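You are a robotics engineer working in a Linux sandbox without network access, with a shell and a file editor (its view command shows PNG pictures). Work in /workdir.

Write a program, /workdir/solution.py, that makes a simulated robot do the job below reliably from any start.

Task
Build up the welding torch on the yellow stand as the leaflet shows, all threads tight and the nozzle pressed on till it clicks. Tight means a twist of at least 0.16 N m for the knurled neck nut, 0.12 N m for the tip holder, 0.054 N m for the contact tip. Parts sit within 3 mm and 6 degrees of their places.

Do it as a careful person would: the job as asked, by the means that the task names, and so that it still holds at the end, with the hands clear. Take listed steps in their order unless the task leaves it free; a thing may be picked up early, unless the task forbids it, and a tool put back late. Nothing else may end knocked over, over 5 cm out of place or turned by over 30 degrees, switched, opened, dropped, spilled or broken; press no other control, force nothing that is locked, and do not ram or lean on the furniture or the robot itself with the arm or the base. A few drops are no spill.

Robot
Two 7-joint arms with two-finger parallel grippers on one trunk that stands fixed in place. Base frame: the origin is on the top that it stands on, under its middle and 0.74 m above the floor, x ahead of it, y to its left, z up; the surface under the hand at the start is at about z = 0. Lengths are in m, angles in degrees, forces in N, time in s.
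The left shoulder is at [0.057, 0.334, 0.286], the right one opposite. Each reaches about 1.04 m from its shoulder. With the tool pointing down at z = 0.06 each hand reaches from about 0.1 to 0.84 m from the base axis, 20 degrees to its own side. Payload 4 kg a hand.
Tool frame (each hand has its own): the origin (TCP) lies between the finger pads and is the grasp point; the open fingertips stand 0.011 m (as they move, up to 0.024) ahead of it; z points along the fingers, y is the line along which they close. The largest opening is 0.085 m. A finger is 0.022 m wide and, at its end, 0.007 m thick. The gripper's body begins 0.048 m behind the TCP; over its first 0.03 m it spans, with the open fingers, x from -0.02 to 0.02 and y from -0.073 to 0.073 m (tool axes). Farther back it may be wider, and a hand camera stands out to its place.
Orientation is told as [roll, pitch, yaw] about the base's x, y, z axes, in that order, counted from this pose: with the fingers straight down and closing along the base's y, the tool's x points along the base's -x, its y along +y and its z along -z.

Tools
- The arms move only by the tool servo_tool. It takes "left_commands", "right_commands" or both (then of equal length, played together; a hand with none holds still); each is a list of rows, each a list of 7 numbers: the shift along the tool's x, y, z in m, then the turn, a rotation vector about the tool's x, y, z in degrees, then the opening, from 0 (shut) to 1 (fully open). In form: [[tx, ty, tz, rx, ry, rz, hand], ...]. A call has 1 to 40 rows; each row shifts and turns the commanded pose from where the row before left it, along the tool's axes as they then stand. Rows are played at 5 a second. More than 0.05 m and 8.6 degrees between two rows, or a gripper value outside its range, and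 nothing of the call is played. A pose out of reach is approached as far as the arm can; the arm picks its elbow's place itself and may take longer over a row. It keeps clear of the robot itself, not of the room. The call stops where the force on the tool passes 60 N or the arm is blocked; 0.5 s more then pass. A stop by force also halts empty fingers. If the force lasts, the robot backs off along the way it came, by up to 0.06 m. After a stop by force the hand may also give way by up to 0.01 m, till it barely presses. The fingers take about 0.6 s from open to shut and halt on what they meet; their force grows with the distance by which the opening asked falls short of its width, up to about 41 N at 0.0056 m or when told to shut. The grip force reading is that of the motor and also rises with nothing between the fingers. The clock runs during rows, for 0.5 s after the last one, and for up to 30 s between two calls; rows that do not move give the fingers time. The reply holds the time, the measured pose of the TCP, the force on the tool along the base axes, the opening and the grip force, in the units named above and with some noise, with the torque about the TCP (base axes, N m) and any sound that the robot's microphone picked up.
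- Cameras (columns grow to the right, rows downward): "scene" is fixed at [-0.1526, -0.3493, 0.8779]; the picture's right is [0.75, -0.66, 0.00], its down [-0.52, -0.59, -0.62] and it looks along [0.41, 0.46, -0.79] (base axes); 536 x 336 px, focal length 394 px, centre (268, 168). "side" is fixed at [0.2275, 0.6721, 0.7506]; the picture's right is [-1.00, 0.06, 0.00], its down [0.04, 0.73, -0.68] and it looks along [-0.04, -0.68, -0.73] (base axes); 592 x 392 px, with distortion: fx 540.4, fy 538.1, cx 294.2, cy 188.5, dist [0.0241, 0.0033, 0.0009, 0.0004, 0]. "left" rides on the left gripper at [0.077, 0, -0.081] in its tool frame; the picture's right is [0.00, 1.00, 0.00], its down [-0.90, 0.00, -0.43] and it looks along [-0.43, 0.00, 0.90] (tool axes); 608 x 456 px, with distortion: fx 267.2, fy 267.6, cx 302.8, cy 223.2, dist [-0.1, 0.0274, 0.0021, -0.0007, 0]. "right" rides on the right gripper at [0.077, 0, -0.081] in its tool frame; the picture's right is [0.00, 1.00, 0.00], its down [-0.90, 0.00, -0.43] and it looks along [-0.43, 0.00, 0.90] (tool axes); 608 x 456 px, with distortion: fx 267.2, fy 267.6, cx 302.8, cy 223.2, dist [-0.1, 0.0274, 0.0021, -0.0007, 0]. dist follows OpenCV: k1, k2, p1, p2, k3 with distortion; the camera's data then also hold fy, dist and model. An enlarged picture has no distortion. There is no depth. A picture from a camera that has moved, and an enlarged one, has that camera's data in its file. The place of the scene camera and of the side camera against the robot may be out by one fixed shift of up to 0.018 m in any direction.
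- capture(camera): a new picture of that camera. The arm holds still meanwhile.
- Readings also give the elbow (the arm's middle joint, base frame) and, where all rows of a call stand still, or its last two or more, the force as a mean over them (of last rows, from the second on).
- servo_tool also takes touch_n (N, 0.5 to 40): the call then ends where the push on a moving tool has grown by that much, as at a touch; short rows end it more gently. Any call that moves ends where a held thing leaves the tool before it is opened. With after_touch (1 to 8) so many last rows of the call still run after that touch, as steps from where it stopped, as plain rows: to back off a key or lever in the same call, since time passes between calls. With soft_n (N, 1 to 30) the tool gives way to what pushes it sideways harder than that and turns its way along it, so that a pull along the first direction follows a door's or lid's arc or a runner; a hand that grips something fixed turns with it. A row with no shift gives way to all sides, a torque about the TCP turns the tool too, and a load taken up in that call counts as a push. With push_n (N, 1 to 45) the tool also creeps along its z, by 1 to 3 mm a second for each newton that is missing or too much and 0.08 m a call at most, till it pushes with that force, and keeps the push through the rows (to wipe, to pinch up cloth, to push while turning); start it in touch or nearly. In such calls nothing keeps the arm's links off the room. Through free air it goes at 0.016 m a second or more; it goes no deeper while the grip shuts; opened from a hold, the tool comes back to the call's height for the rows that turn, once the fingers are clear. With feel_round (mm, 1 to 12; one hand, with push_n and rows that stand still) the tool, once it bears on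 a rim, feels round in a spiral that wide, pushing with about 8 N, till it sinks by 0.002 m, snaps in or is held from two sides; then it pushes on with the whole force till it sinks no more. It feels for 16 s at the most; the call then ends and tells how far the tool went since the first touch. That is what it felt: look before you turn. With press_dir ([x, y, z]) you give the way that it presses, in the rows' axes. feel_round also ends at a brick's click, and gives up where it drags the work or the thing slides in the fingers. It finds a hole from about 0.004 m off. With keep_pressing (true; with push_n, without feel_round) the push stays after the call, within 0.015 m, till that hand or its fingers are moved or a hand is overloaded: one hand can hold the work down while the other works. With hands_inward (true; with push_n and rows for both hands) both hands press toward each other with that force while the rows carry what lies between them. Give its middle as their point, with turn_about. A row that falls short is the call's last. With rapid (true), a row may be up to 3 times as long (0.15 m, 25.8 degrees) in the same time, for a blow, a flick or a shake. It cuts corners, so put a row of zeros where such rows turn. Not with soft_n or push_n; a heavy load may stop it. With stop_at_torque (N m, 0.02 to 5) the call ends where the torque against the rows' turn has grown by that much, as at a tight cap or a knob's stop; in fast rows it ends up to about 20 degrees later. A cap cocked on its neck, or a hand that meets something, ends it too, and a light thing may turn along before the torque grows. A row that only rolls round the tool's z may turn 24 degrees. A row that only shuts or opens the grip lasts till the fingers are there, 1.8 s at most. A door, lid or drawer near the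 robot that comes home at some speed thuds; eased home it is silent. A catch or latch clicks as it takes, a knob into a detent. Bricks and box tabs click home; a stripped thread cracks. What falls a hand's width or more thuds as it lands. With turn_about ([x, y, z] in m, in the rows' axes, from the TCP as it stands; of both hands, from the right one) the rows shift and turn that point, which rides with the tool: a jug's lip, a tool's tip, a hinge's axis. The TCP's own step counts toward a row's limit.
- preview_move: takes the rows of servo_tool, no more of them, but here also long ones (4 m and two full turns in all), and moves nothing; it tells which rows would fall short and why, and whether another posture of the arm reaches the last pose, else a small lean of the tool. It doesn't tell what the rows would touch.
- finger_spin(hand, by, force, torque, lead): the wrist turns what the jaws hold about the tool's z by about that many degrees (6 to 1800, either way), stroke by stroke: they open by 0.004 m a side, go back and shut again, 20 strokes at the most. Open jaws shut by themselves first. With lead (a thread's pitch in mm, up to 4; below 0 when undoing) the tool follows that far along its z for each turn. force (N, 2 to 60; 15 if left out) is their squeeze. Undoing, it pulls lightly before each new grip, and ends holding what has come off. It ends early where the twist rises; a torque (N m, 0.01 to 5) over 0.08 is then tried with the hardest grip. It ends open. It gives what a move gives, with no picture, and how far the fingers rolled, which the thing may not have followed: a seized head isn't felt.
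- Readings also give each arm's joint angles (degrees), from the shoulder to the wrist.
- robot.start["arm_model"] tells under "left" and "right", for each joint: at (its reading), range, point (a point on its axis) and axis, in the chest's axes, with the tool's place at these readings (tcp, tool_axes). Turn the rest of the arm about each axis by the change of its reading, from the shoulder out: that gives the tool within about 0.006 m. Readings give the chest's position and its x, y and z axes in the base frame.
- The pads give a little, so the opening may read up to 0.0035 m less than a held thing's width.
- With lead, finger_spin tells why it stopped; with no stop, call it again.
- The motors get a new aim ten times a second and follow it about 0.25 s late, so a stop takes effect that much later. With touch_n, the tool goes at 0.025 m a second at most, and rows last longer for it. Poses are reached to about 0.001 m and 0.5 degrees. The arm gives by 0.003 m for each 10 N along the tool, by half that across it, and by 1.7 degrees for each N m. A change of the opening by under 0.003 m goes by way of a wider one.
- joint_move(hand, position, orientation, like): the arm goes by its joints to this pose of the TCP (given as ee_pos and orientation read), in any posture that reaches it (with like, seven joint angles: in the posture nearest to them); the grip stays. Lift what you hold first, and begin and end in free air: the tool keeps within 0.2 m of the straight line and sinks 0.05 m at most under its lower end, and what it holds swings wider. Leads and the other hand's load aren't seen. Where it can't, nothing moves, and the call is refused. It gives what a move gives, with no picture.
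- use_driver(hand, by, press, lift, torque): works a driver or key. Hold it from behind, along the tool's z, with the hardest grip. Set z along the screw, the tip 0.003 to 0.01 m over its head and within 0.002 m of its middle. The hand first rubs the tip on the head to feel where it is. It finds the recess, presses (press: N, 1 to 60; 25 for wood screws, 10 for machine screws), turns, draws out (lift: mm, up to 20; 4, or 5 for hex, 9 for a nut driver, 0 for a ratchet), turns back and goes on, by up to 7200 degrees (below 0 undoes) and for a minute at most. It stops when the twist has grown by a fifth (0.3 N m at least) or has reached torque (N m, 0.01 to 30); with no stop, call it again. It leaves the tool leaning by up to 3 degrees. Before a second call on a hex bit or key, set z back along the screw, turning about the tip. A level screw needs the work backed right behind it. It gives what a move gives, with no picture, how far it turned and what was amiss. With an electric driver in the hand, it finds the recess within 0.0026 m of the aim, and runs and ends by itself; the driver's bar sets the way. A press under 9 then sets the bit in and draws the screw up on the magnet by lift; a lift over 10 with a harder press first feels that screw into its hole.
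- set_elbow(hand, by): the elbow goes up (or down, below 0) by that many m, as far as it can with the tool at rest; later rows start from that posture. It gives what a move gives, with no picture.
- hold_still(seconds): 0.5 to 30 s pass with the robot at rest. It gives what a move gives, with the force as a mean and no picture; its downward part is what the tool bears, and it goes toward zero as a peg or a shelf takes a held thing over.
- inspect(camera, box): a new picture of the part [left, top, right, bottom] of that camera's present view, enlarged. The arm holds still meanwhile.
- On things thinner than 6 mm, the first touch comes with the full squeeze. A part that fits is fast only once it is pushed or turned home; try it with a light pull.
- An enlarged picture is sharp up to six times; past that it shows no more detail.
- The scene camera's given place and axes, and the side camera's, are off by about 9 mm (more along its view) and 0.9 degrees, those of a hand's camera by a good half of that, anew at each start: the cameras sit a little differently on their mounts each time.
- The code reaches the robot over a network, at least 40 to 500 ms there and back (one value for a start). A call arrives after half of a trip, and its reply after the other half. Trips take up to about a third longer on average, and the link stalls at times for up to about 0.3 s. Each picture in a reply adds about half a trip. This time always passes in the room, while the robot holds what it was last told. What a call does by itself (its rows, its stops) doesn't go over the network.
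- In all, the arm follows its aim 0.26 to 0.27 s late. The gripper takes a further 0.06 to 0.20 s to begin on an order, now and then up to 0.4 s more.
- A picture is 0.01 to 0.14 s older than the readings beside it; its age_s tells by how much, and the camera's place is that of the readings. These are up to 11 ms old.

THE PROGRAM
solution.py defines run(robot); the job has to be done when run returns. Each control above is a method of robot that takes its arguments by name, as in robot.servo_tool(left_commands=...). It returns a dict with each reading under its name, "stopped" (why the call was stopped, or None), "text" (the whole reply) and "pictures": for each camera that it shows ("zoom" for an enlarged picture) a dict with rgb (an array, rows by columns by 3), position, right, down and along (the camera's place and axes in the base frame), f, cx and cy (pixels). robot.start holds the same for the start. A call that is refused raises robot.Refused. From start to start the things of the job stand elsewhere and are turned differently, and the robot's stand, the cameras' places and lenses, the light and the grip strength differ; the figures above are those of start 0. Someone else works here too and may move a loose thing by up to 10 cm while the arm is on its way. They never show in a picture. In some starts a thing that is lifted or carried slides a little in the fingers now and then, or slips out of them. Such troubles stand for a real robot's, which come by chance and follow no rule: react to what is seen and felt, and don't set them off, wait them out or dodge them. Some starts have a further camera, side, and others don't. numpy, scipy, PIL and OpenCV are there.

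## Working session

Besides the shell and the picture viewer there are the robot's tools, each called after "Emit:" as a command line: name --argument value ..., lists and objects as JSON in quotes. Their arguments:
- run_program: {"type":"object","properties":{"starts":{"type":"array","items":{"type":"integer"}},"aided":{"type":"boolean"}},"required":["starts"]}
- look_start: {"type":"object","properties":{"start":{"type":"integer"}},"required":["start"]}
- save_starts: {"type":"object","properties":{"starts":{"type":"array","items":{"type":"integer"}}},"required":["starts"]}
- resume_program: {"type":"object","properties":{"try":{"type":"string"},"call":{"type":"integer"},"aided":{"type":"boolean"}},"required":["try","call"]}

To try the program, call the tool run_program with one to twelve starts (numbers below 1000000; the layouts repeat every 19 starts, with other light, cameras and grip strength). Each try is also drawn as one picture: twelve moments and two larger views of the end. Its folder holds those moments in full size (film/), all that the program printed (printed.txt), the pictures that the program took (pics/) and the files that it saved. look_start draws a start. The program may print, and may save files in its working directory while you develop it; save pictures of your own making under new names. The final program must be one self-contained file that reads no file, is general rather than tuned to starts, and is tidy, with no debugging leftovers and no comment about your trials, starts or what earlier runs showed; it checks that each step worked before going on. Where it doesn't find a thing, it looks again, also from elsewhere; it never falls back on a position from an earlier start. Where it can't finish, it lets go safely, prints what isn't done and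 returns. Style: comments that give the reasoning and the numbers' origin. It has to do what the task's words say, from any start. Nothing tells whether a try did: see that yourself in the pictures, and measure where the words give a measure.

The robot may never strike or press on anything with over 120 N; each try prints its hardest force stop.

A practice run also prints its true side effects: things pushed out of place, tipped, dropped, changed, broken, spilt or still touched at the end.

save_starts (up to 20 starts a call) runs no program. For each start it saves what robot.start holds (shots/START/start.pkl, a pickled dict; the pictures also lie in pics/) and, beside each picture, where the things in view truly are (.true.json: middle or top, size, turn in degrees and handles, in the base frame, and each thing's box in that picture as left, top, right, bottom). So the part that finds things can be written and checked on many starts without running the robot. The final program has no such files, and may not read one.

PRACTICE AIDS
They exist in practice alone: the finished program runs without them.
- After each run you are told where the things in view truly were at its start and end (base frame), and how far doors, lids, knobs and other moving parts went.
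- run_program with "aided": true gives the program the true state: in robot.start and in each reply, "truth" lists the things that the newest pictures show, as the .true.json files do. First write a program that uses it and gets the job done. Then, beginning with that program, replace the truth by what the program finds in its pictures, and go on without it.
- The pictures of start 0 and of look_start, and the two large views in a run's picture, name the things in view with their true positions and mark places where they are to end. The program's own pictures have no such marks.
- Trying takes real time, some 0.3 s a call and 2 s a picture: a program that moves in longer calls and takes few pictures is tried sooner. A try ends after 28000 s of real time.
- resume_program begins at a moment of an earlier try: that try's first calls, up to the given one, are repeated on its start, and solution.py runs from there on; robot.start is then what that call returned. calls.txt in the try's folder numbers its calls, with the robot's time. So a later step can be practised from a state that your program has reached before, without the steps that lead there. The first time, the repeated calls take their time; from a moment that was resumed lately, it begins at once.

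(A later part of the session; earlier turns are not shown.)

View /workdir/dev/m_scene.png

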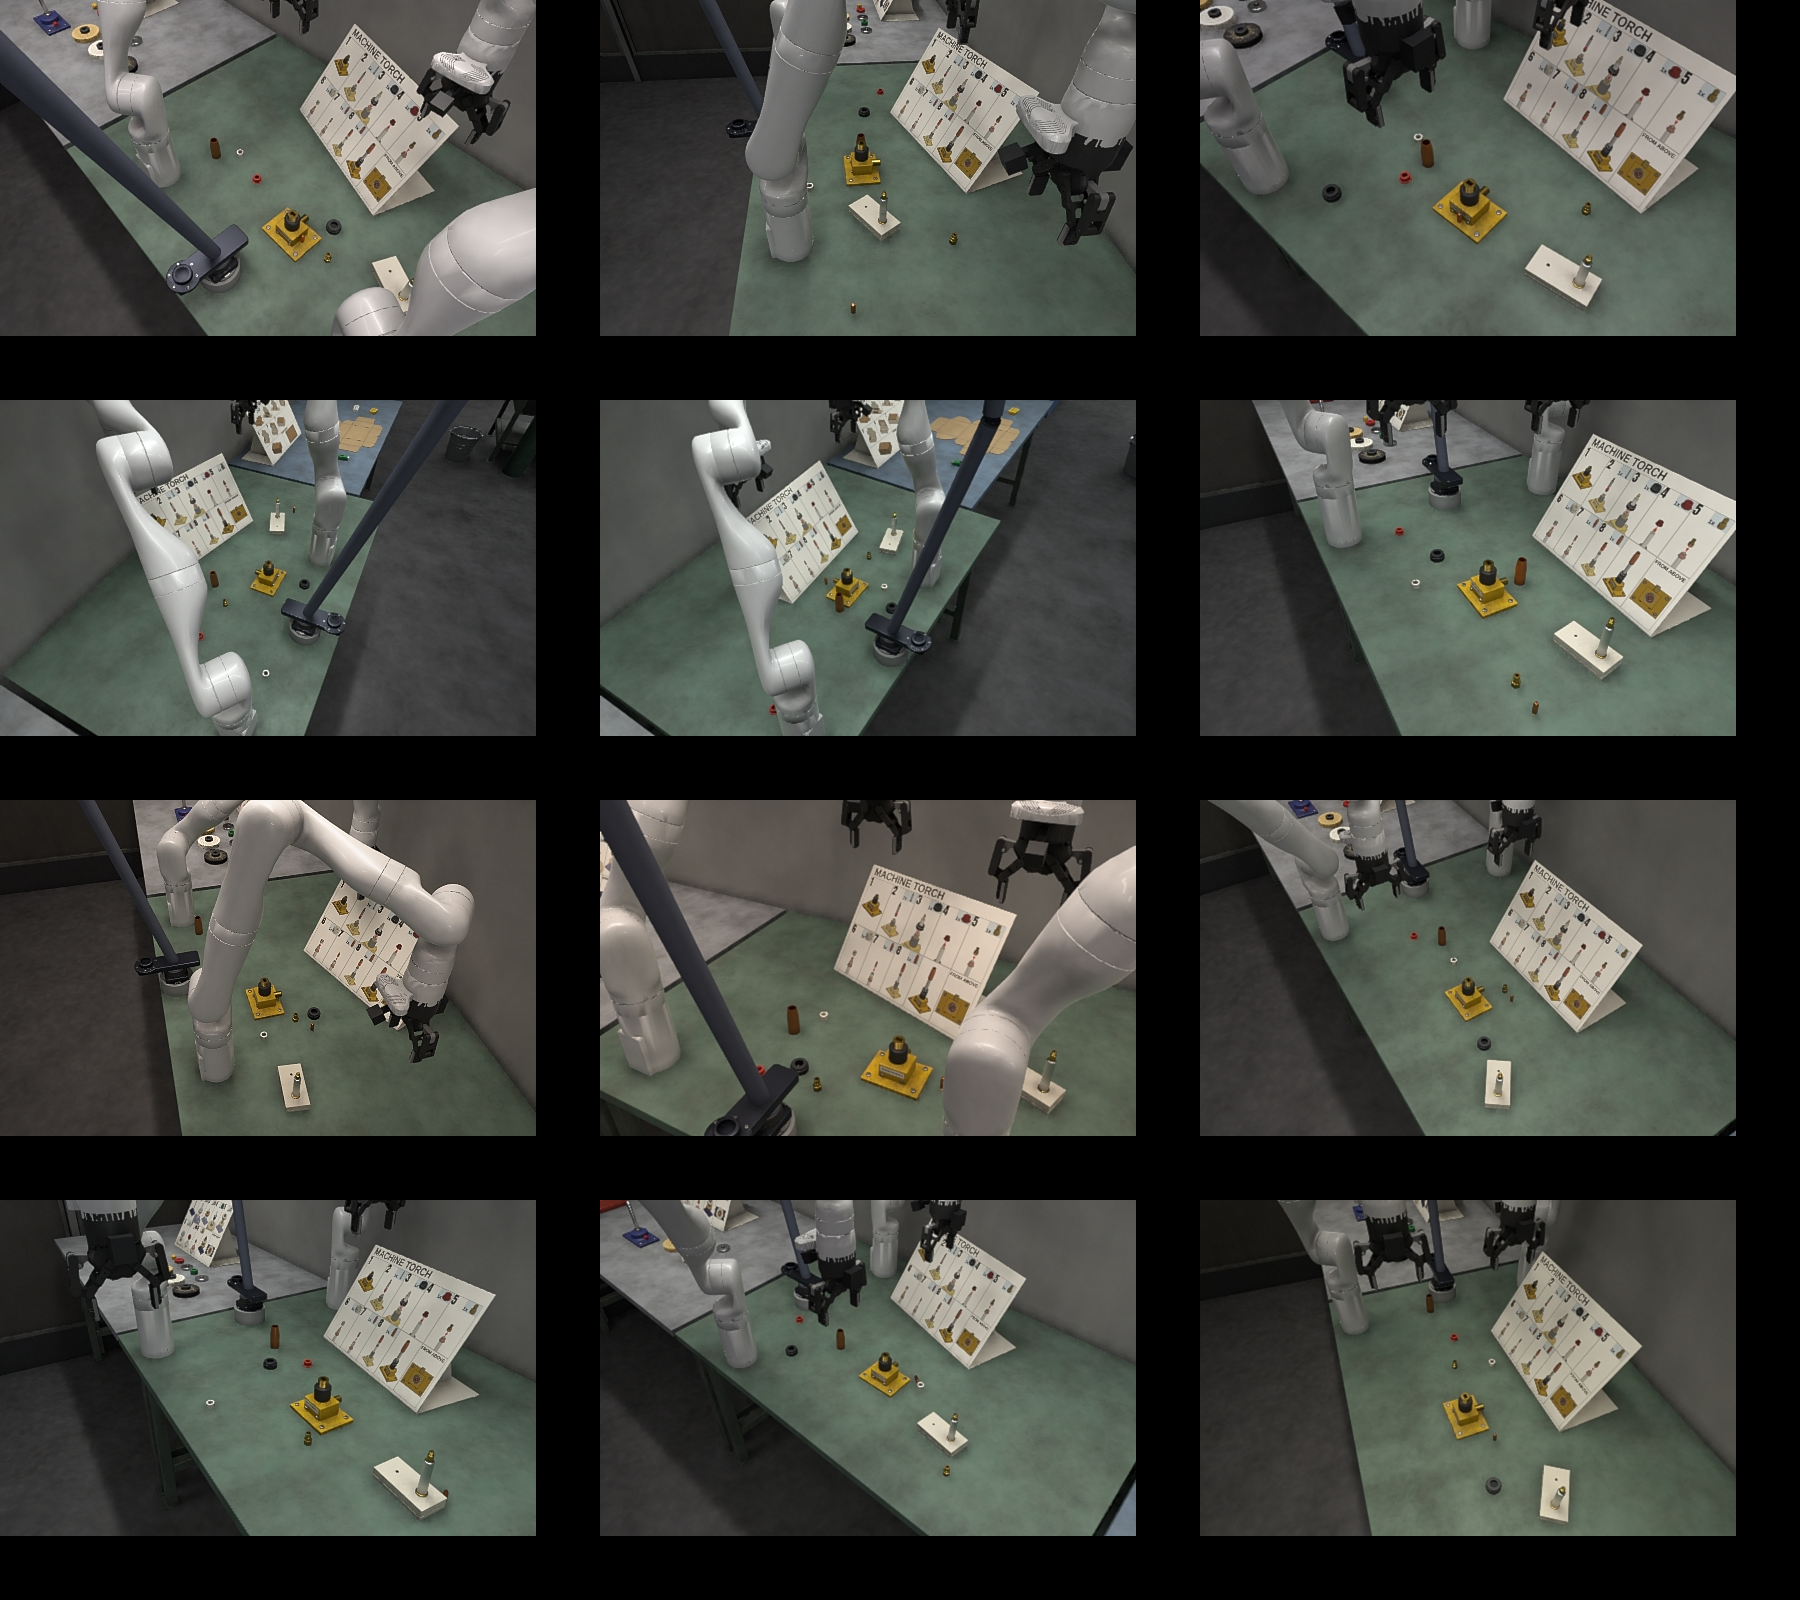

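View /workdir/dev/m_side.png

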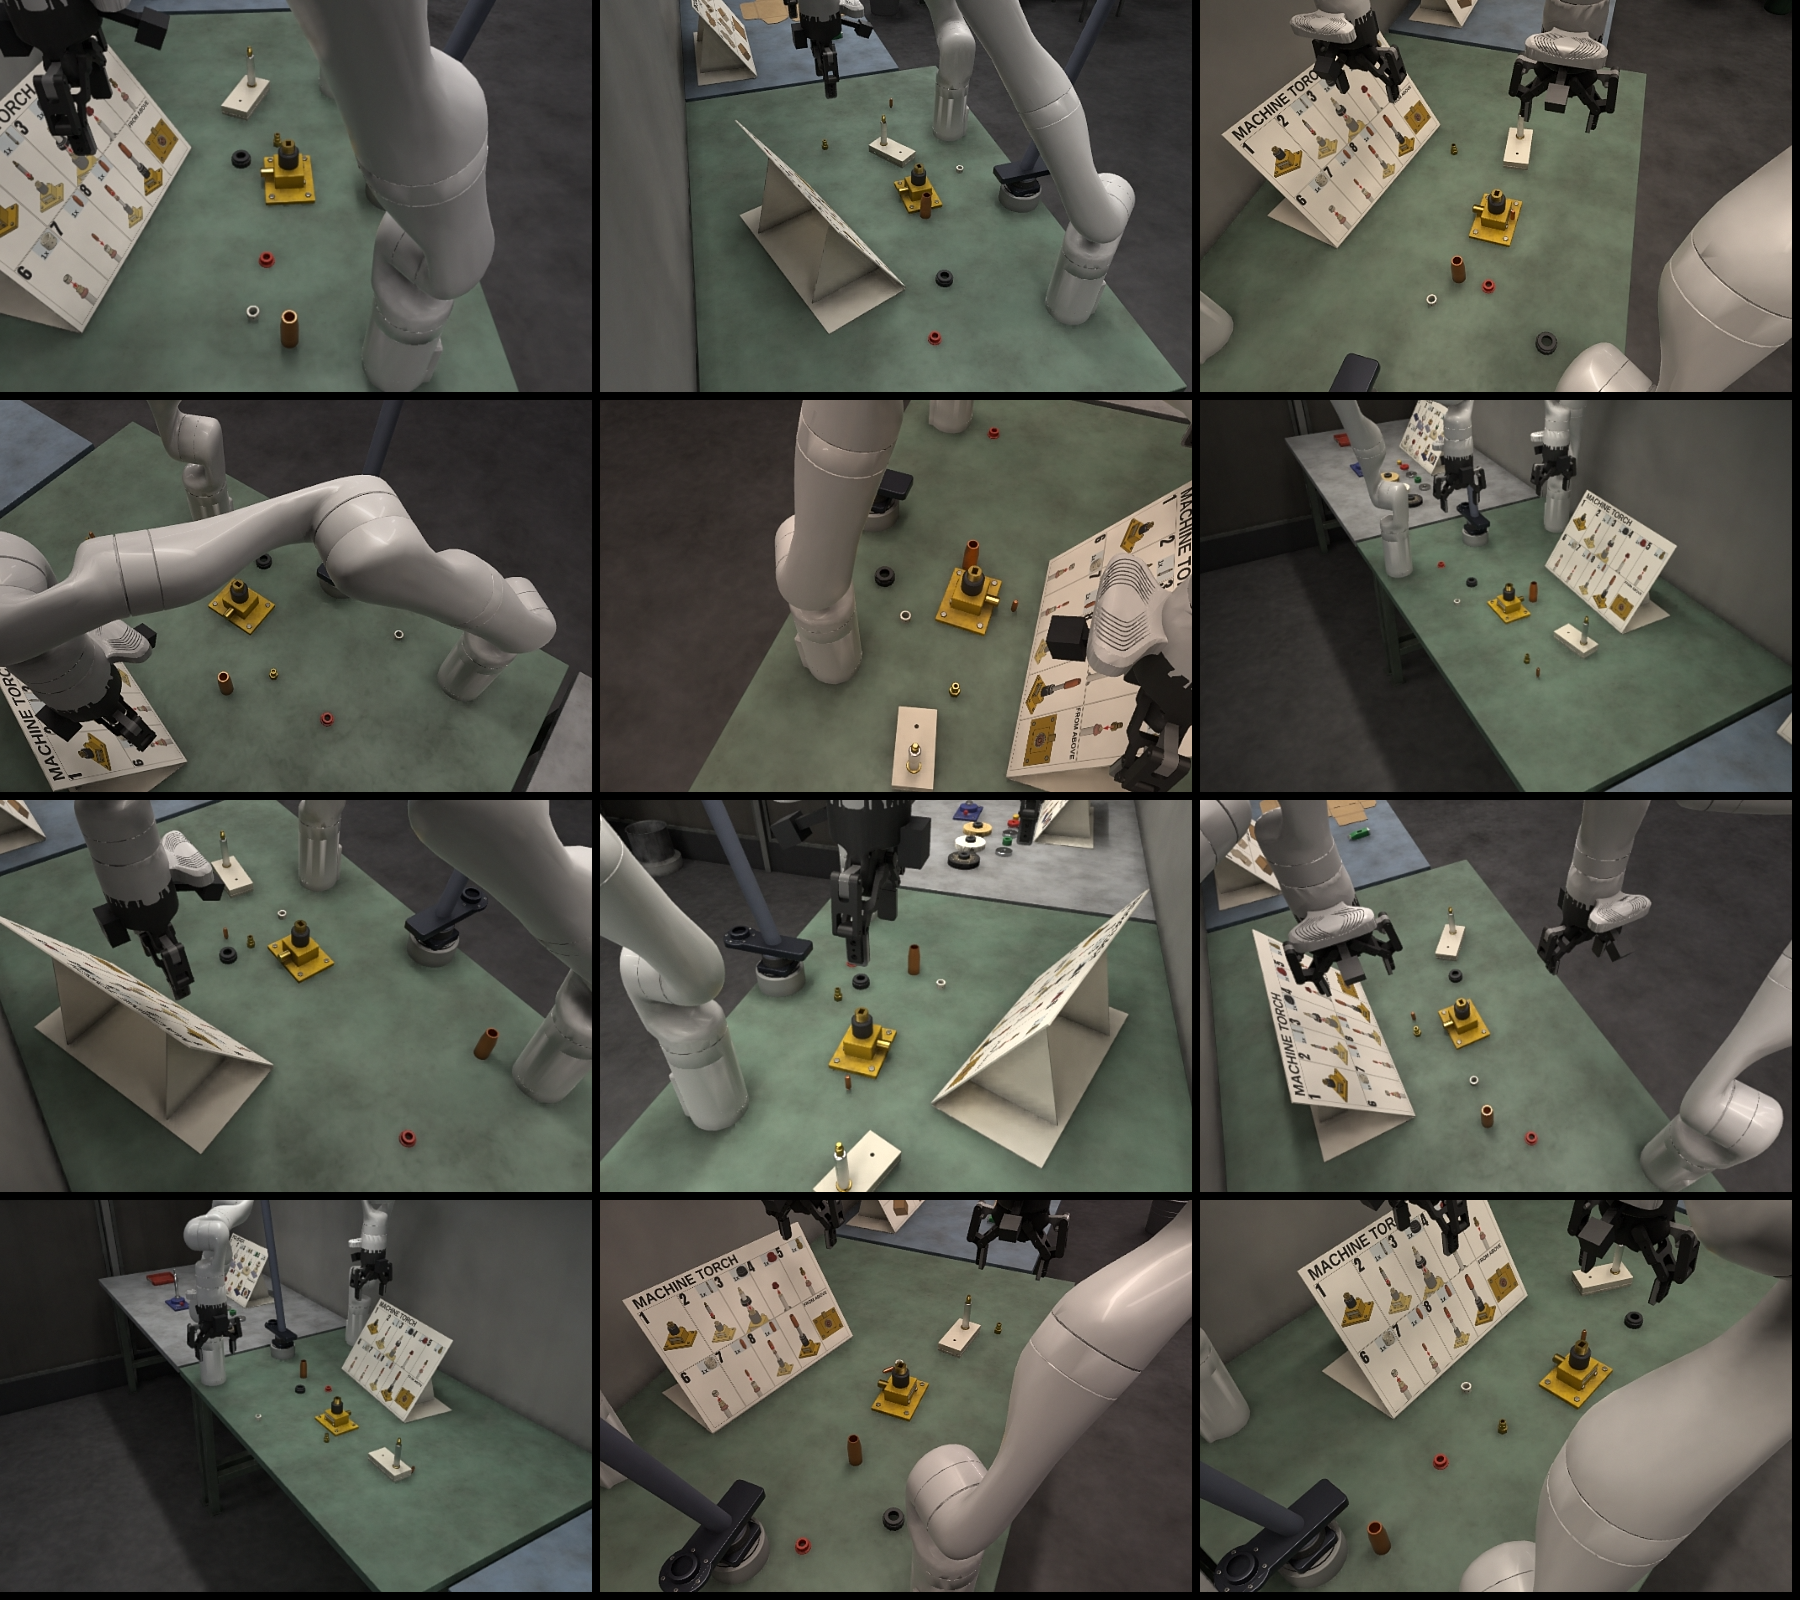

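```bash
cd /workdir; cat > solution.py <<'E'
import numpy as np, time
def run(robot):
    print([a for a in dir(robot) if not a.startswith('_')])
    print(robot.start.get('truth'))
    for cam,box in [('side',[20,20,260,240]),('side',[20,70,140,180]),('side',[100,30,220,140]),('side',[70,130,190,240]),('side',[140,80,260,190]),('side',[260,145,340,225]),('side',[330,85,410,160])]:
        r=robot.inspect(camera=cam,box=box)
        p=r['pictures']['zoom']
        print({k:(v if k!='rgb' else v.shape) for k,v in p.items()})
    print(r['text'])
    print(r.keys())
E
```

```text
(no output)
```

Emit:
run_program --starts '[10]' --aided true

```text
start 10: the program ran to its end; ended at 2 s after 7 calls; force stops 0; side effects: none; picture: runs/002_start10/film.png
truly, at the start (base frame, m): torch neck middle [0.713, -0.175, 0.065], turned -9.0 degrees; insulator middle [0.052, -0.091, 0.007], turned -121.0 degrees; gas diffuser middle [0.537, -0.067, 0.007], turned 106.0 degrees; knurled neck nut middle [0.154, -0.213, 0.01], turned 23.0 degrees; tip holder middle [0.757, -0.251, 0.014], turned -90.0 degrees; contact tip middle [0.512, -0.051, 0.005], turned -127.0 degrees; gas nozzle middle [0.247, -0.094, 0.034], turned 162.0 degrees; leaflet middle [0.422, 0.238, 0.133], turned -17.0 degrees; nylon block middle [0.684, -0.17, 0.012], turned -9.0 degrees
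truly, at the end (base frame, m): torch neck middle [0.713, -0.175, 0.065], turned -9.0 degrees; insulator middle [0.052, -0.091, 0.007], turned -121.0 degrees; gas diffuser middle [0.537, -0.067, 0.007], turned 106.0 degrees; knurled neck nut middle [0.154, -0.213, 0.01], turned 23.0 degrees; tip holder middle [0.757, -0.251, 0.014], turned -90.0 degrees; contact tip middle [0.512, -0.051, 0.005], turned -127.0 degrees; gas nozzle middle [0.247, -0.094, 0.034], turned 162.0 degrees; leaflet middle [0.422, 0.238, 0.133], turned -17.0 degrees; nylon block middle [0.684, -0.17, 0.012], turned -9.0 degrees
': [0.512, -0.051, 0.005], 'size': [0.01, 0.01, 0.032], 'yaw': -127.0, 'tilt': 90, 'foot_top_z': [-0.001, 0.011]}, {'name': 'gas nozzle', 'centre': [0.247, -0.094, 0.034], 'size': [0.027, 0.027, 0.067], 'yaw': 162.0, 'tilt': 0, 'foot_top_z': [0.0, 0.067]}, {'name': 'leaflet', 'centre': [0.422, 0.238, 0.133], 'size': [0.42, 0.193, 0.265], 'yaw': -17.0, 'tilt': 0, 'foot_top_z': [0.0, 0.265]}, {'name': 'nylon block', 'centre': [0.684, -0.17, 0.012], 'size': [0.12, 0.06, 0.024], 'yaw': -9.0, 'tilt': 0, 'foot_top_z': [0.0, 0.024]}]
{'position': array([-0.2366, -0.3838,  0.7384]), 'right': array([ 0.3809, -0.9246,  0.    ]), 'down': array([-0.6472, -0.2666, -0.7141]), 'along': array([ 0.6603,  0.272 , -0.7   ]), 'f': 823.2, 'cx': 549.1, 'cy': 300.5, 'age_s': 0.064, 'rgb': (393, 592, 3)}
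{'position': array([-0.2366, -0.3838,  0.7384]), 'right': array([ 0.3809, -0.9246,  0.    ]), 'down': array([-0.6472, -0.2666, -0.7141]), 'along': array([ 0.6603,  0.272 , -0.7   ]), 'f': 1648.8, 'cx': 1055.0, 'cy': 422.9, 'age_s': 0.097, 'rgb': (393, 592, 3)}
{'position': array([-0.2366, -0.3838,  0.7384]), 'right': array([ 0.3809, -0.9246,  0.    ]), 'down': array([-0.6472, -0.2666, -0.7141]), 'along': array([ 0.6603,  0.272 , -0.7   ]), 'f': 1647.5, 'cx': 772.5, 'cy': 565.7, 'age_s': 0.109, 'rgb': (393, 592, 3)}
{'position': array([-0.2366, -0.3838,  0.7384]), 'right': array([ 0.3809, -0.9246,  0.    ]), 'down': array([-0.6472, -0.2666, -0.7141]), 'along': array([ 0.6603,  0.272 , -0.7   ]), 'f': 1645.1, 'cx': 877.8, 'cy': 208.7, 'age_s': 0.112, 'rgb': (393, 592, 3)}
{'position': array([-0.2366, -0.3838,  0.7384]), 'right': array([ 0.3809, -0.9246,  0.    ]), 'down': array([-0.6472, -0.2666, -0.7141]), 'along': array([ 0.6603,  0.272 , -0.7   ]), 'f': 1643.8, 'cx': 630.2, 'cy': 387.0, 'age_s': 0.098, 'rgb': (393, 592, 3)}
{'position': array([-0.2366, -0.3838,  0.7384]), 'right': array([ 0.3809, -0.9246,  0.    ]), 'down': array([-0.6472, -0.2666, -0.7141]), 'along': array([ 0.6603,  0.272 , -0.7   ]), 'f': 2259.8, 'cx': 267.7, 'cy': 213.4, 'age_s': 0.054, 'rgb': (393, 592, 3)}
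{'position': array([-0.2366, -0.3838,  0.7384]), 'right': array([ 0.3809, -0.9246,  0.    ]), 'down': array([-0.6472, -0.2666, -0.7141]), 'along': array([ 0.6603,  0.272 , -0.7   ]), 'f': 2410.8, 'cx': -98.8, 'cy': 541.5, 'age_s': 0.076, 'rgb': (393, 592, 3)}
5.21 times; it has an f, cx and cy of its own
dict_keys(['stopped', 'text', '5.21 times; it has an f, cx and cy of its own', 'truth', 'pictures'])
```

```bash
cd /workdir; ls -R runs/002_start10 | head -40; head -c 600 runs/002_start10/printed.txt; cat runs/002_start10/calls.txt; cat > dev/mont.py <<'E'
import sys
from PIL import Image, ImageDraw
out=sys.argv[1]; n=int(sys.argv[2]); fs=sys.argv[3:]
ims=[Image.open(f).convert('RGB') for f in fs]
w=max(i.size[0] for i in ims); h=max(i.size[1] for i in ims)
M=Image.new('RGB',(w*n,h*((len(ims)+n-1)//n)))
for i,im in enumerate(ims):
    ImageDraw.Draw(im).text((3,3),fs[i].split('/')[-1],fill=(255,255,0))
    M.paste(im,(i%n*w,i//n*h))
if M.size[0]>1900: M=M.resize((1900,int(M.size[1]*1900/M.size[0])),Image.LANCZOS)
M.save(out)
E
python3 dev/mont.py dev/m.png 3 runs/002_start10/pics/*zoom*.png
```

```text
runs/002_start10:
calls.txt
film
film.png
pics
printed.txt
solution.py

runs/002_start10/film:
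00_0s.png
01_0s.png
02_0s.png
03_0s.png
04_0s.png
05_0s.png
06_2s.png
07_2s.png
08_2s.png
09_2s.png
10_2s.png
11_2s.png

runs/002_start10/pics:
000_left.json
000_left.png
000_right.json
000_right.png
000_scene.json
000_scene.png
000_side.json
000_side.png
001_zoom.json
001_zoom.png
002_zoom.json
002_zoom.png
003_zoom.json
003_zoom.png
004_zoom.json
004_zoom.png
005_zoom.json
['Refused', 'start']
[{'name': 'torch neck', 'centre': [0.713, -0.175, 0.065], 'size': [0.022, 0.022, 0.11], 'yaw': -9.0, 'tilt': 0, 'foot_top_z': [0.01, 0.12]}, {'name': 'insulator', 'centre': [0.052, -0.091, 0.007], 'size': [0.027, 0.027, 0.014], 'yaw': -121.0, 'tilt': 0, 'foot_top_z': [0.0, 0.014]}, {'name': 'gas diffuser', 'centre': [0.537, -0.067, 0.007], 'size': [0.019, 0.019, 0.014], 'yaw': 106.0, 'tilt': 0, 'foot_top_z': [0.0, 0.014]}, {'name': 'knurled neck nut', 'centre': [0.154, -0.213, 0.01], 'size': [0.038, 0.038, 0.019], 'yaw': 23.0, 'tilt': 0, 'foot_top_z': [0.0, 0.019]}, {'name1 0.1 s inspect
2 0.4 s inspect
3 0.7 s inspect
4 1.0 s inspect
5 1.3 s inspect
6 1.6 s inspect
7 1.9 s inspect
```

View /workdir/dev/m.png

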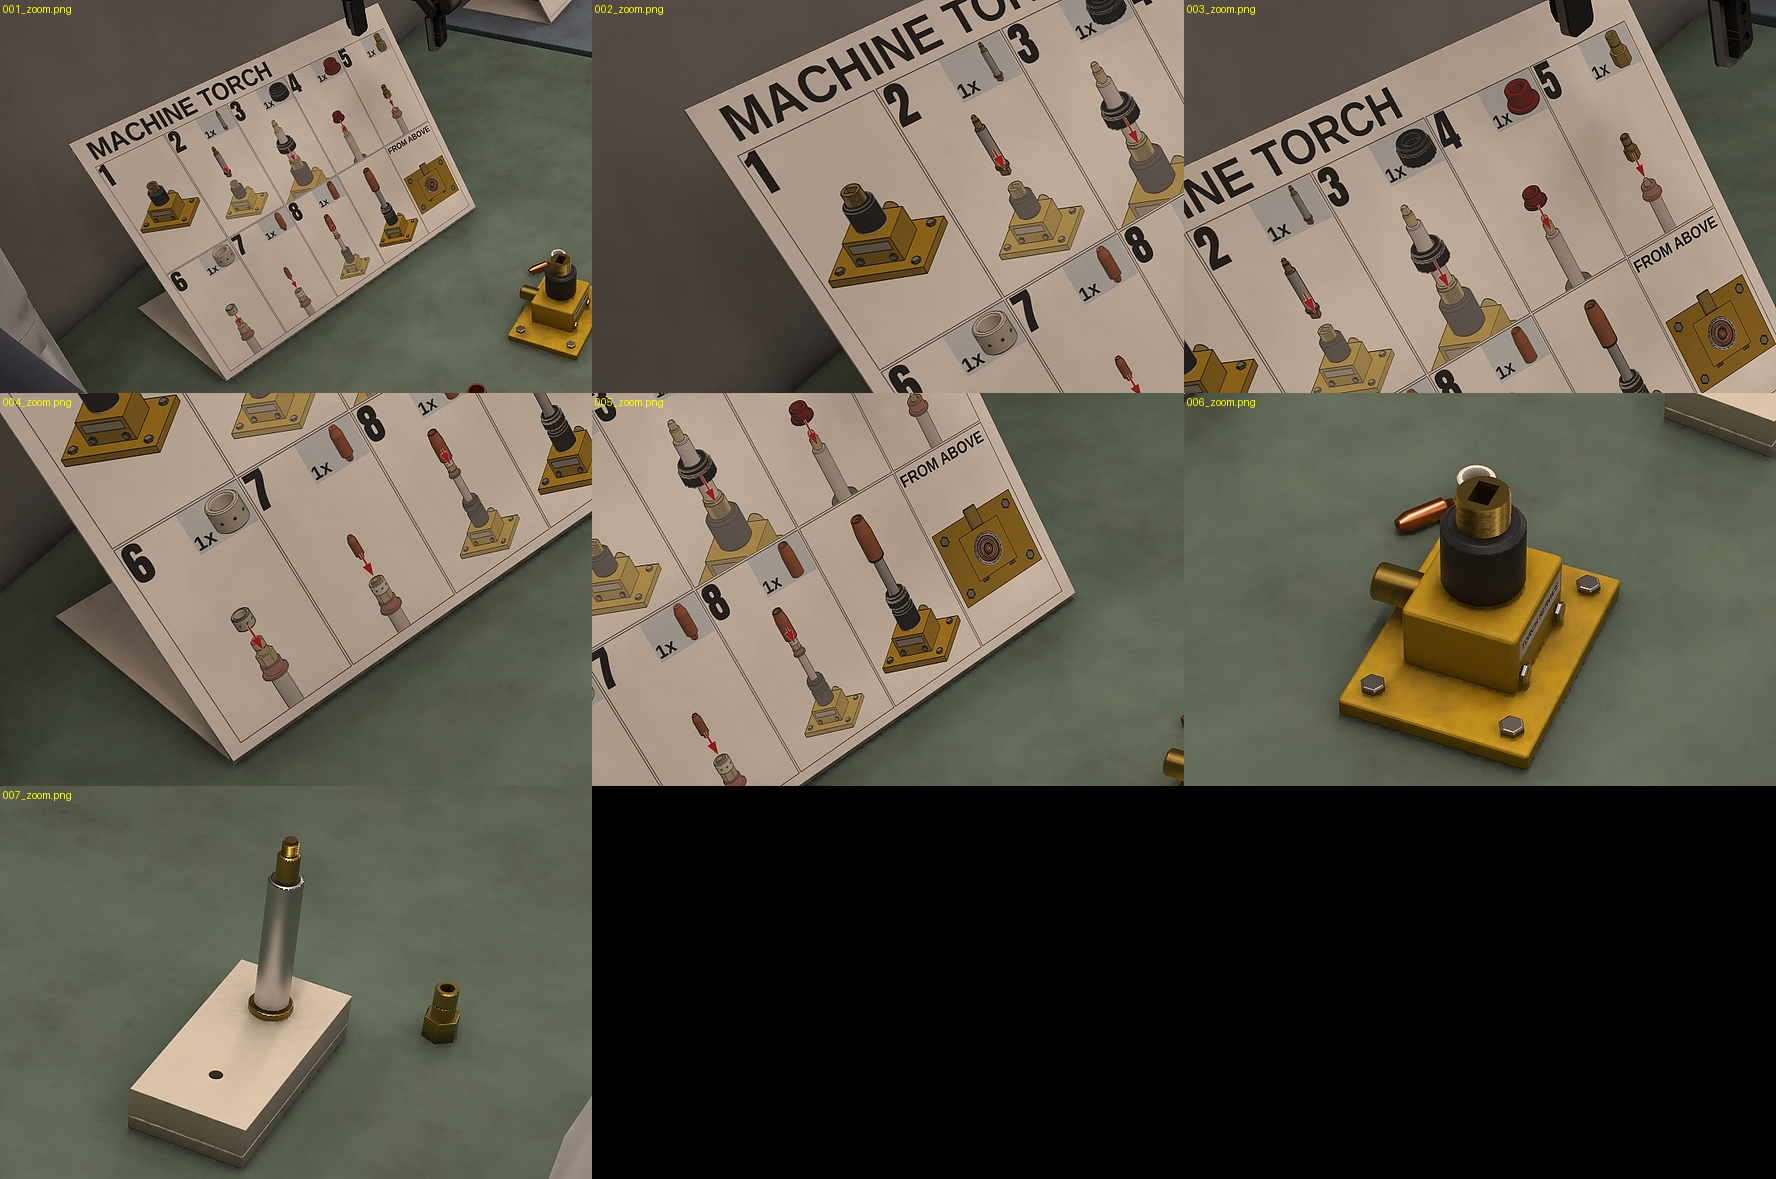

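```bash
cd /workdir; cat > dev/lib0.py <<'E'
import numpy as np, time, pickle, cv2
from scipy.spatial.transform import Rotation as Rot
R0=np.diag([-1.,1.,-1.])
def Rrpy(rpy): return Rot.from_euler('xyz',rpy,degrees=True).as_matrix()@R0
def down(yaw): return Rrpy([0,0,yaw])
def proj(pic,P):
    P=np.atleast_2d(P)-pic['position']
    x=P@pic['right']; y=P@pic['down']; z=P@pic['along']
    x=x/z;y=y/z
    if 'dist' in pic:
        k1,k2,p1,p2,k3=pic['dist']; r2=x*x+y*y; k=1+k1*r2+k2*r2*r2+k3*r2**3
        x,y=x*k+2*p1*x*y+p2*(r2+2*x*x), y*k+p1*(r2+2*y*y)+2*p2*x*y
    return np.c_[pic['f']*x+pic['cx'],pic.get('fy',pic['f'])*y+pic['cy']]
class Arm:
    def __init__(s,robot,name):
        s.robot=robot;s.name=name;s.read(robot.start);s.grip=1.0 if s.gf<1 else 0.0
        if s.gf<1: s.grip=min(1,s.w/0.085)
        s.pic=None
    def read(s,r):
        n=s.name
        if n+'_ee_pos' in r:
            s.p=np.array(r[n+'_ee_pos']);s.rpy=r[n+'_orientation'];s.R=Rrpy(s.rpy);s.w=r[n+'_width'];s.F=np.array(r[n+'_wrist_force']);s.q=r[n+'_joint angles'];s.gf=r[n+'_gripper_force'];s.T=r[n+'_torque']
        s.last=r
        return r
    def servo(s,rows,**k):
        return s.read(s.robot.servo_tool(**{s.name+'_commands':[[float(v) for v in r] for r in rows]},**k))
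    def rows(s,p,R=None,step=0.04,ang=8,p0=None,Ra=None):
        p0=s.p if p0 is None else p0; Ra=s.R if Ra is None else Ra
        R=Ra if R is None else R
        d=np.array(p)-p0; rv=Rot.from_matrix(Ra.T@R).as_rotvec()
        n=max(1,int(np.ceil(max(np.linalg.norm(d)/step,np.degrees(np.linalg.norm(rv))/ang))))
        out=[]
        for i in range(n):
            Ri=Ra@Rot.from_rotvec(rv*i/n).as_matrix()
            out.append([*(Ri.T@d/n),*np.degrees(rv/n),s.grip])
        return out
    def go(s,p,R=None,step=0.04,ang=8,**k):
        rows=s.rows(p,R,step,ang)
        for i in range(0,len(rows),40):
            r=s.servo(rows[i:i+40],**k)
            if r['stopped']: break
        print(s.name,'go',np.round(p,4),'err mm',np.round((s.p-p)*1e3,1),s.rpy,'q',s.q,'F',s.F,'w',s.w,'t',r['time'],r['stopped'],s.extra(r))
        return r
    def extra(s,r):
        return [l for l in r['text'].split('\n') if not l.startswith(('left_','right_','chest','time'))]
    def show(s,tag,r):
        s.read(r); print(tag,s.p,s.rpy,'q7',s.q[6],'F',s.F,'T',s.T,'w',s.w,'gf',s.gf,'t',r.get('time'),r['stopped'],s.extra(r))
    def fingers(s,w):
        s.grip=min(1,w/0.085); r=s.servo([[0]*6+[s.grip]]); s.show('fingers',r); return r
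    def cap(s):
        r=s.robot.capture(camera=s.name); s.pic=r['pictures'][s.name]; return r
    def zoom(s,P,k=6):
        s.cap()
        u,v=proj(s.pic,P)[0]; w,h=608/k/2,456/k/2
        u=np.clip(u,w,608-w);v=np.clip(v,h,456-h)
        r=s.robot.inspect(camera=s.name,box=[int(u-w),int(v-h),int(u+w),int(v+h)])
        return r
def zoomfix(robot,pic,cam,P,k=6):
    H,W=pic['rgb'].shape[:2]
    u,v=proj(pic,P)[0]; w,h=W/k/2,H/k/2
    u=np.clip(u,w,W-w);v=np.clip(v,h,H-h)
    return robot.inspect(camera=cam,box=[int(u-w),int(v-h),int(u+w),int(v+h)])
E
cat > dev/t1.py <<'E'
def run(robot):
    T={t['name']:np.array(t['centre']) for t in robot.start['truth']}
    A=Arm(robot,'right')
    r=robot.preview_move(right_commands=[[0,0,0.2,0,0,0,1],[0,0,0,0,0,90,1],[0,0,0,0,0,90,1],[-1,0,0,0,0,0,1]]); print(r)
    r=robot.preview_move(right_commands=[[0,0,0.2,0,0,0,1]]); print(r)
    zoomfix(robot,robot.start['pictures']['side'],'side',A.p+[0,0,0.07],3)
    zoomfix(robot,robot.start['pictures']['scene'],'scene',A.p+[0,0,0.07],2)
    first=True
    for n,h in [('knurled neck nut',0.03),('insulator',0.07),('gas diffuser',0.08),('gas nozzle',0.07),('tip holder',0.03),('torch neck',0.09)]:
        P=T[n]
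        yaw=90 if n in('tip holder',) else 0
        A.go([A.p[0],A.p[1],0.2])
        r=A.go([P[0],P[1],0.2],down(yaw))
        if first: print({k:v for k,v in r.items() if k not in('pictures','truth')},list(r['pictures'])); first=False
        A.zoom(P)
        off=down(yaw)[:,0]*h*0.9 if n in('tip holder','torch neck','gas nozzle') else 0
        A.go(P+[0,0,h]+off,down(yaw))
        r=A.zoom(P,6 if n not in('gas nozzle','torch neck') else 3.5)
        print(r['text'],{k:v for k,v in r['pictures']['zoom'].items() if k!='rgb'})
    A.zoom(P+[0,0,0.045]);A.zoom(P-[0,0,0.04])
    A.go([A.p[0],A.p[1],0.2])
    S=np.array([0.435,-0.11,0.09])
    A.go(S+[0,-0.02,0.05],down(90))
    A.zoom(S);A.zoom(S-[0,0,0.04],2.5);A.zoom(T['contact tip'])
    A.go(S+[0,0.06,0.05],down(90))
    A.zoom(S);A.zoom(S-[0,0,0.04],2.5)
E
cat dev/lib0.py dev/t1.py > solution.py
```

```text
(no output)
```

Emit:
run_program --starts '[2]' --aided true

```text
start 2: the program ran to its end; ended at 59 s after 63 calls; force stops 0; side effects: none; picture: runs/003_start2/film.png
truly, at the start (base frame, m): torch neck middle [0.689, -0.104, 0.065], turned 7.0 degrees; insulator middle [0.282, -0.137, 0.007], turned -116.0 degrees; gas diffuser middle [0.224, -0.041, 0.007], turned 152.0 degrees; knurled neck nut middle [0.202, -0.266, 0.01], turned -85.0 degrees; tip holder middle [0.612, 0.046, 0.014], turned 160.0 degrees; contact tip middle [0.445, -0.145, 0.026], turned -161.0 degrees; gas nozzle middle [0.287, -0.074, 0.034], turned -143.0 degrees; leaflet middle [0.506, 0.246, 0.133], turned -11.0 degrees; nylon block middle [0.659, -0.108, 0.012], turned 7.0 degrees
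truly, at the end (base frame, m): torch neck middle [0.689, -0.104, 0.065], turned 7.0 degrees; insulator middle [0.282, -0.137, 0.007], turned -116.0 degrees; gas diffuser middle [0.224, -0.041, 0.007], turned 152.0 degrees; knurled neck nut middle [0.202, -0.266, 0.01], turned -85.0 degrees; tip holder middle [0.612, 0.046, 0.014], turned 160.0 degrees; contact tip middle [0.445, -0.145, 0.026], turned -161.0 degrees; gas nozzle middle [0.287, -0.074, 0.034], turned -143.0 degrees; leaflet middle [0.506, 0.246, 0.133], turned -11.0 degrees; nylon block middle [0.659, -0.108, 0.012], turned 7.0 degrees
: row 10 (row 10: joint 7 at its end (1 is at the shoulder); short by 0.017 m and 4.0 degrees)', "right joints allow a turn about the tool's z of: [360.0, 0.0]"]
right go [0.612 0.019 0.044] err mm [-79.2   1.7 149.9] [0.1, 0.0, 71.7] q [13.5, 81.6, -116.6, 62.0, 95.0, 117.4, 175.4] F [ 0.1 -0.2 -0.4] w 0.0852 t 36.9 None ['right hand out of reach, approached as far as the arm can: row 1 (row 1: joint 6, 7 at its end (1 is at the shoulder); short by 0.029 m and 3.0 degrees)', "right joints allow a turn about the tool's z of: [350.0, 0.0]"]
5.87 times; it has an f, cx and cy of its own {'position': array([ 0.5079, -0.0518,  0.2756]), 'right': array([-0.9485,  0.3167,  0.0015]), 'down': array([0.2864, 0.856 , 0.4303]), 'along': array([ 0.1349,  0.4087, -0.9027]), 'f': 1569.5, 'cx': 682.5, 'cy': 223.1, 'age_s': 0.043}
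right go [0.5328 0.0207 0.2   ] err mm [ 0.4 -1.   0.1] [0.1, 0.1, 71.6] q [13.5, 80.9, -116.6, 61.4, 94.6, 117.7, 175.7] F [-0.1  0.6 -0.1] w 0.0852 t 38.9 None ["right joints allow a turn about the tool's z of: [350.0, 0.0]"]
right go [ 0.689 -0.104  0.2  ] err mm [ 0.6 -0.7 -0.4] [0.1, -0.1, -0.1] q [6.2, 72.2, -90.4, 32.2, 80.5, 105.1, 140.3] F [ 0.3 -0.6  0.2] w 0.0852 t 41.6 None ["right joints allow a turn about the tool's z of: [320.0, -30.0]"]
right go [ 0.608 -0.104  0.155] err mm [-0.2 -0.1  0.6] [0.0, -0.5, 0.0] q [-4.9, 75.1, -95.1, 65.2, 78.8, 100.5, 118.1] F [ 0.2  0.1 -0.6] w 0.0852 t 44.2 None ["right joints allow a turn about the tool's z of: [360.0, -50.0]"]
3.34 times; it has an f, cx and cy of its own {'position': array([ 0.53  , -0.1034,  0.2366]), 'right': array([-7.e-04,  1.e+00,  3.e-04]), 'down': array([9.014e-01, 5.000e-04, 4.330e-01]), 'along': array([ 4.330e-01,  6.000e-04, -9.014e-01]), 'f': 892.6, 'cx': 309.7, 'cy': -52.9, 'age_s': 0.042}
right go [ 0.6078 -0.1041  0.2   ] err mm [0.5 0.9 1. ] [0.0, -0.2, 0.2] q [-3.6, 69.7, -92.8, 60.2, 73.7, 102.1, 121.3] F [-0.1 -0.5 -0.7] w 0.0852 t 48.5 None ["right joints allow a turn about the tool's z of: [350.0, -50.0]"]
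right go [ 0.435 -0.13   0.14 ] err mm [-0.1 -0.2 -0.3] [-0.2, -0.1, 89.8] q [-12.4, 80.1, -107.8, 103.8, 76.0, 104.5, 175.1] F [-0.8 -0.3  0. ] w 0.0852 t 51.9 None ["right joints allow a turn about the tool's z of: [360.0, 0.0]"]
right go [ 0.435 -0.05   0.14 ] err mm [ 0.2 -0.8  0.3] [0.3, 0.3, 90.2] q [-1.1, 79.2, -104.6, 94.6, 77.4, 103.7, 173.8] F [-1.2 -0.4 -0.1] w 0.0852 t 56.4 None ["right joints allow a turn about the tool's z of: [360.0, 0.0]"]
```

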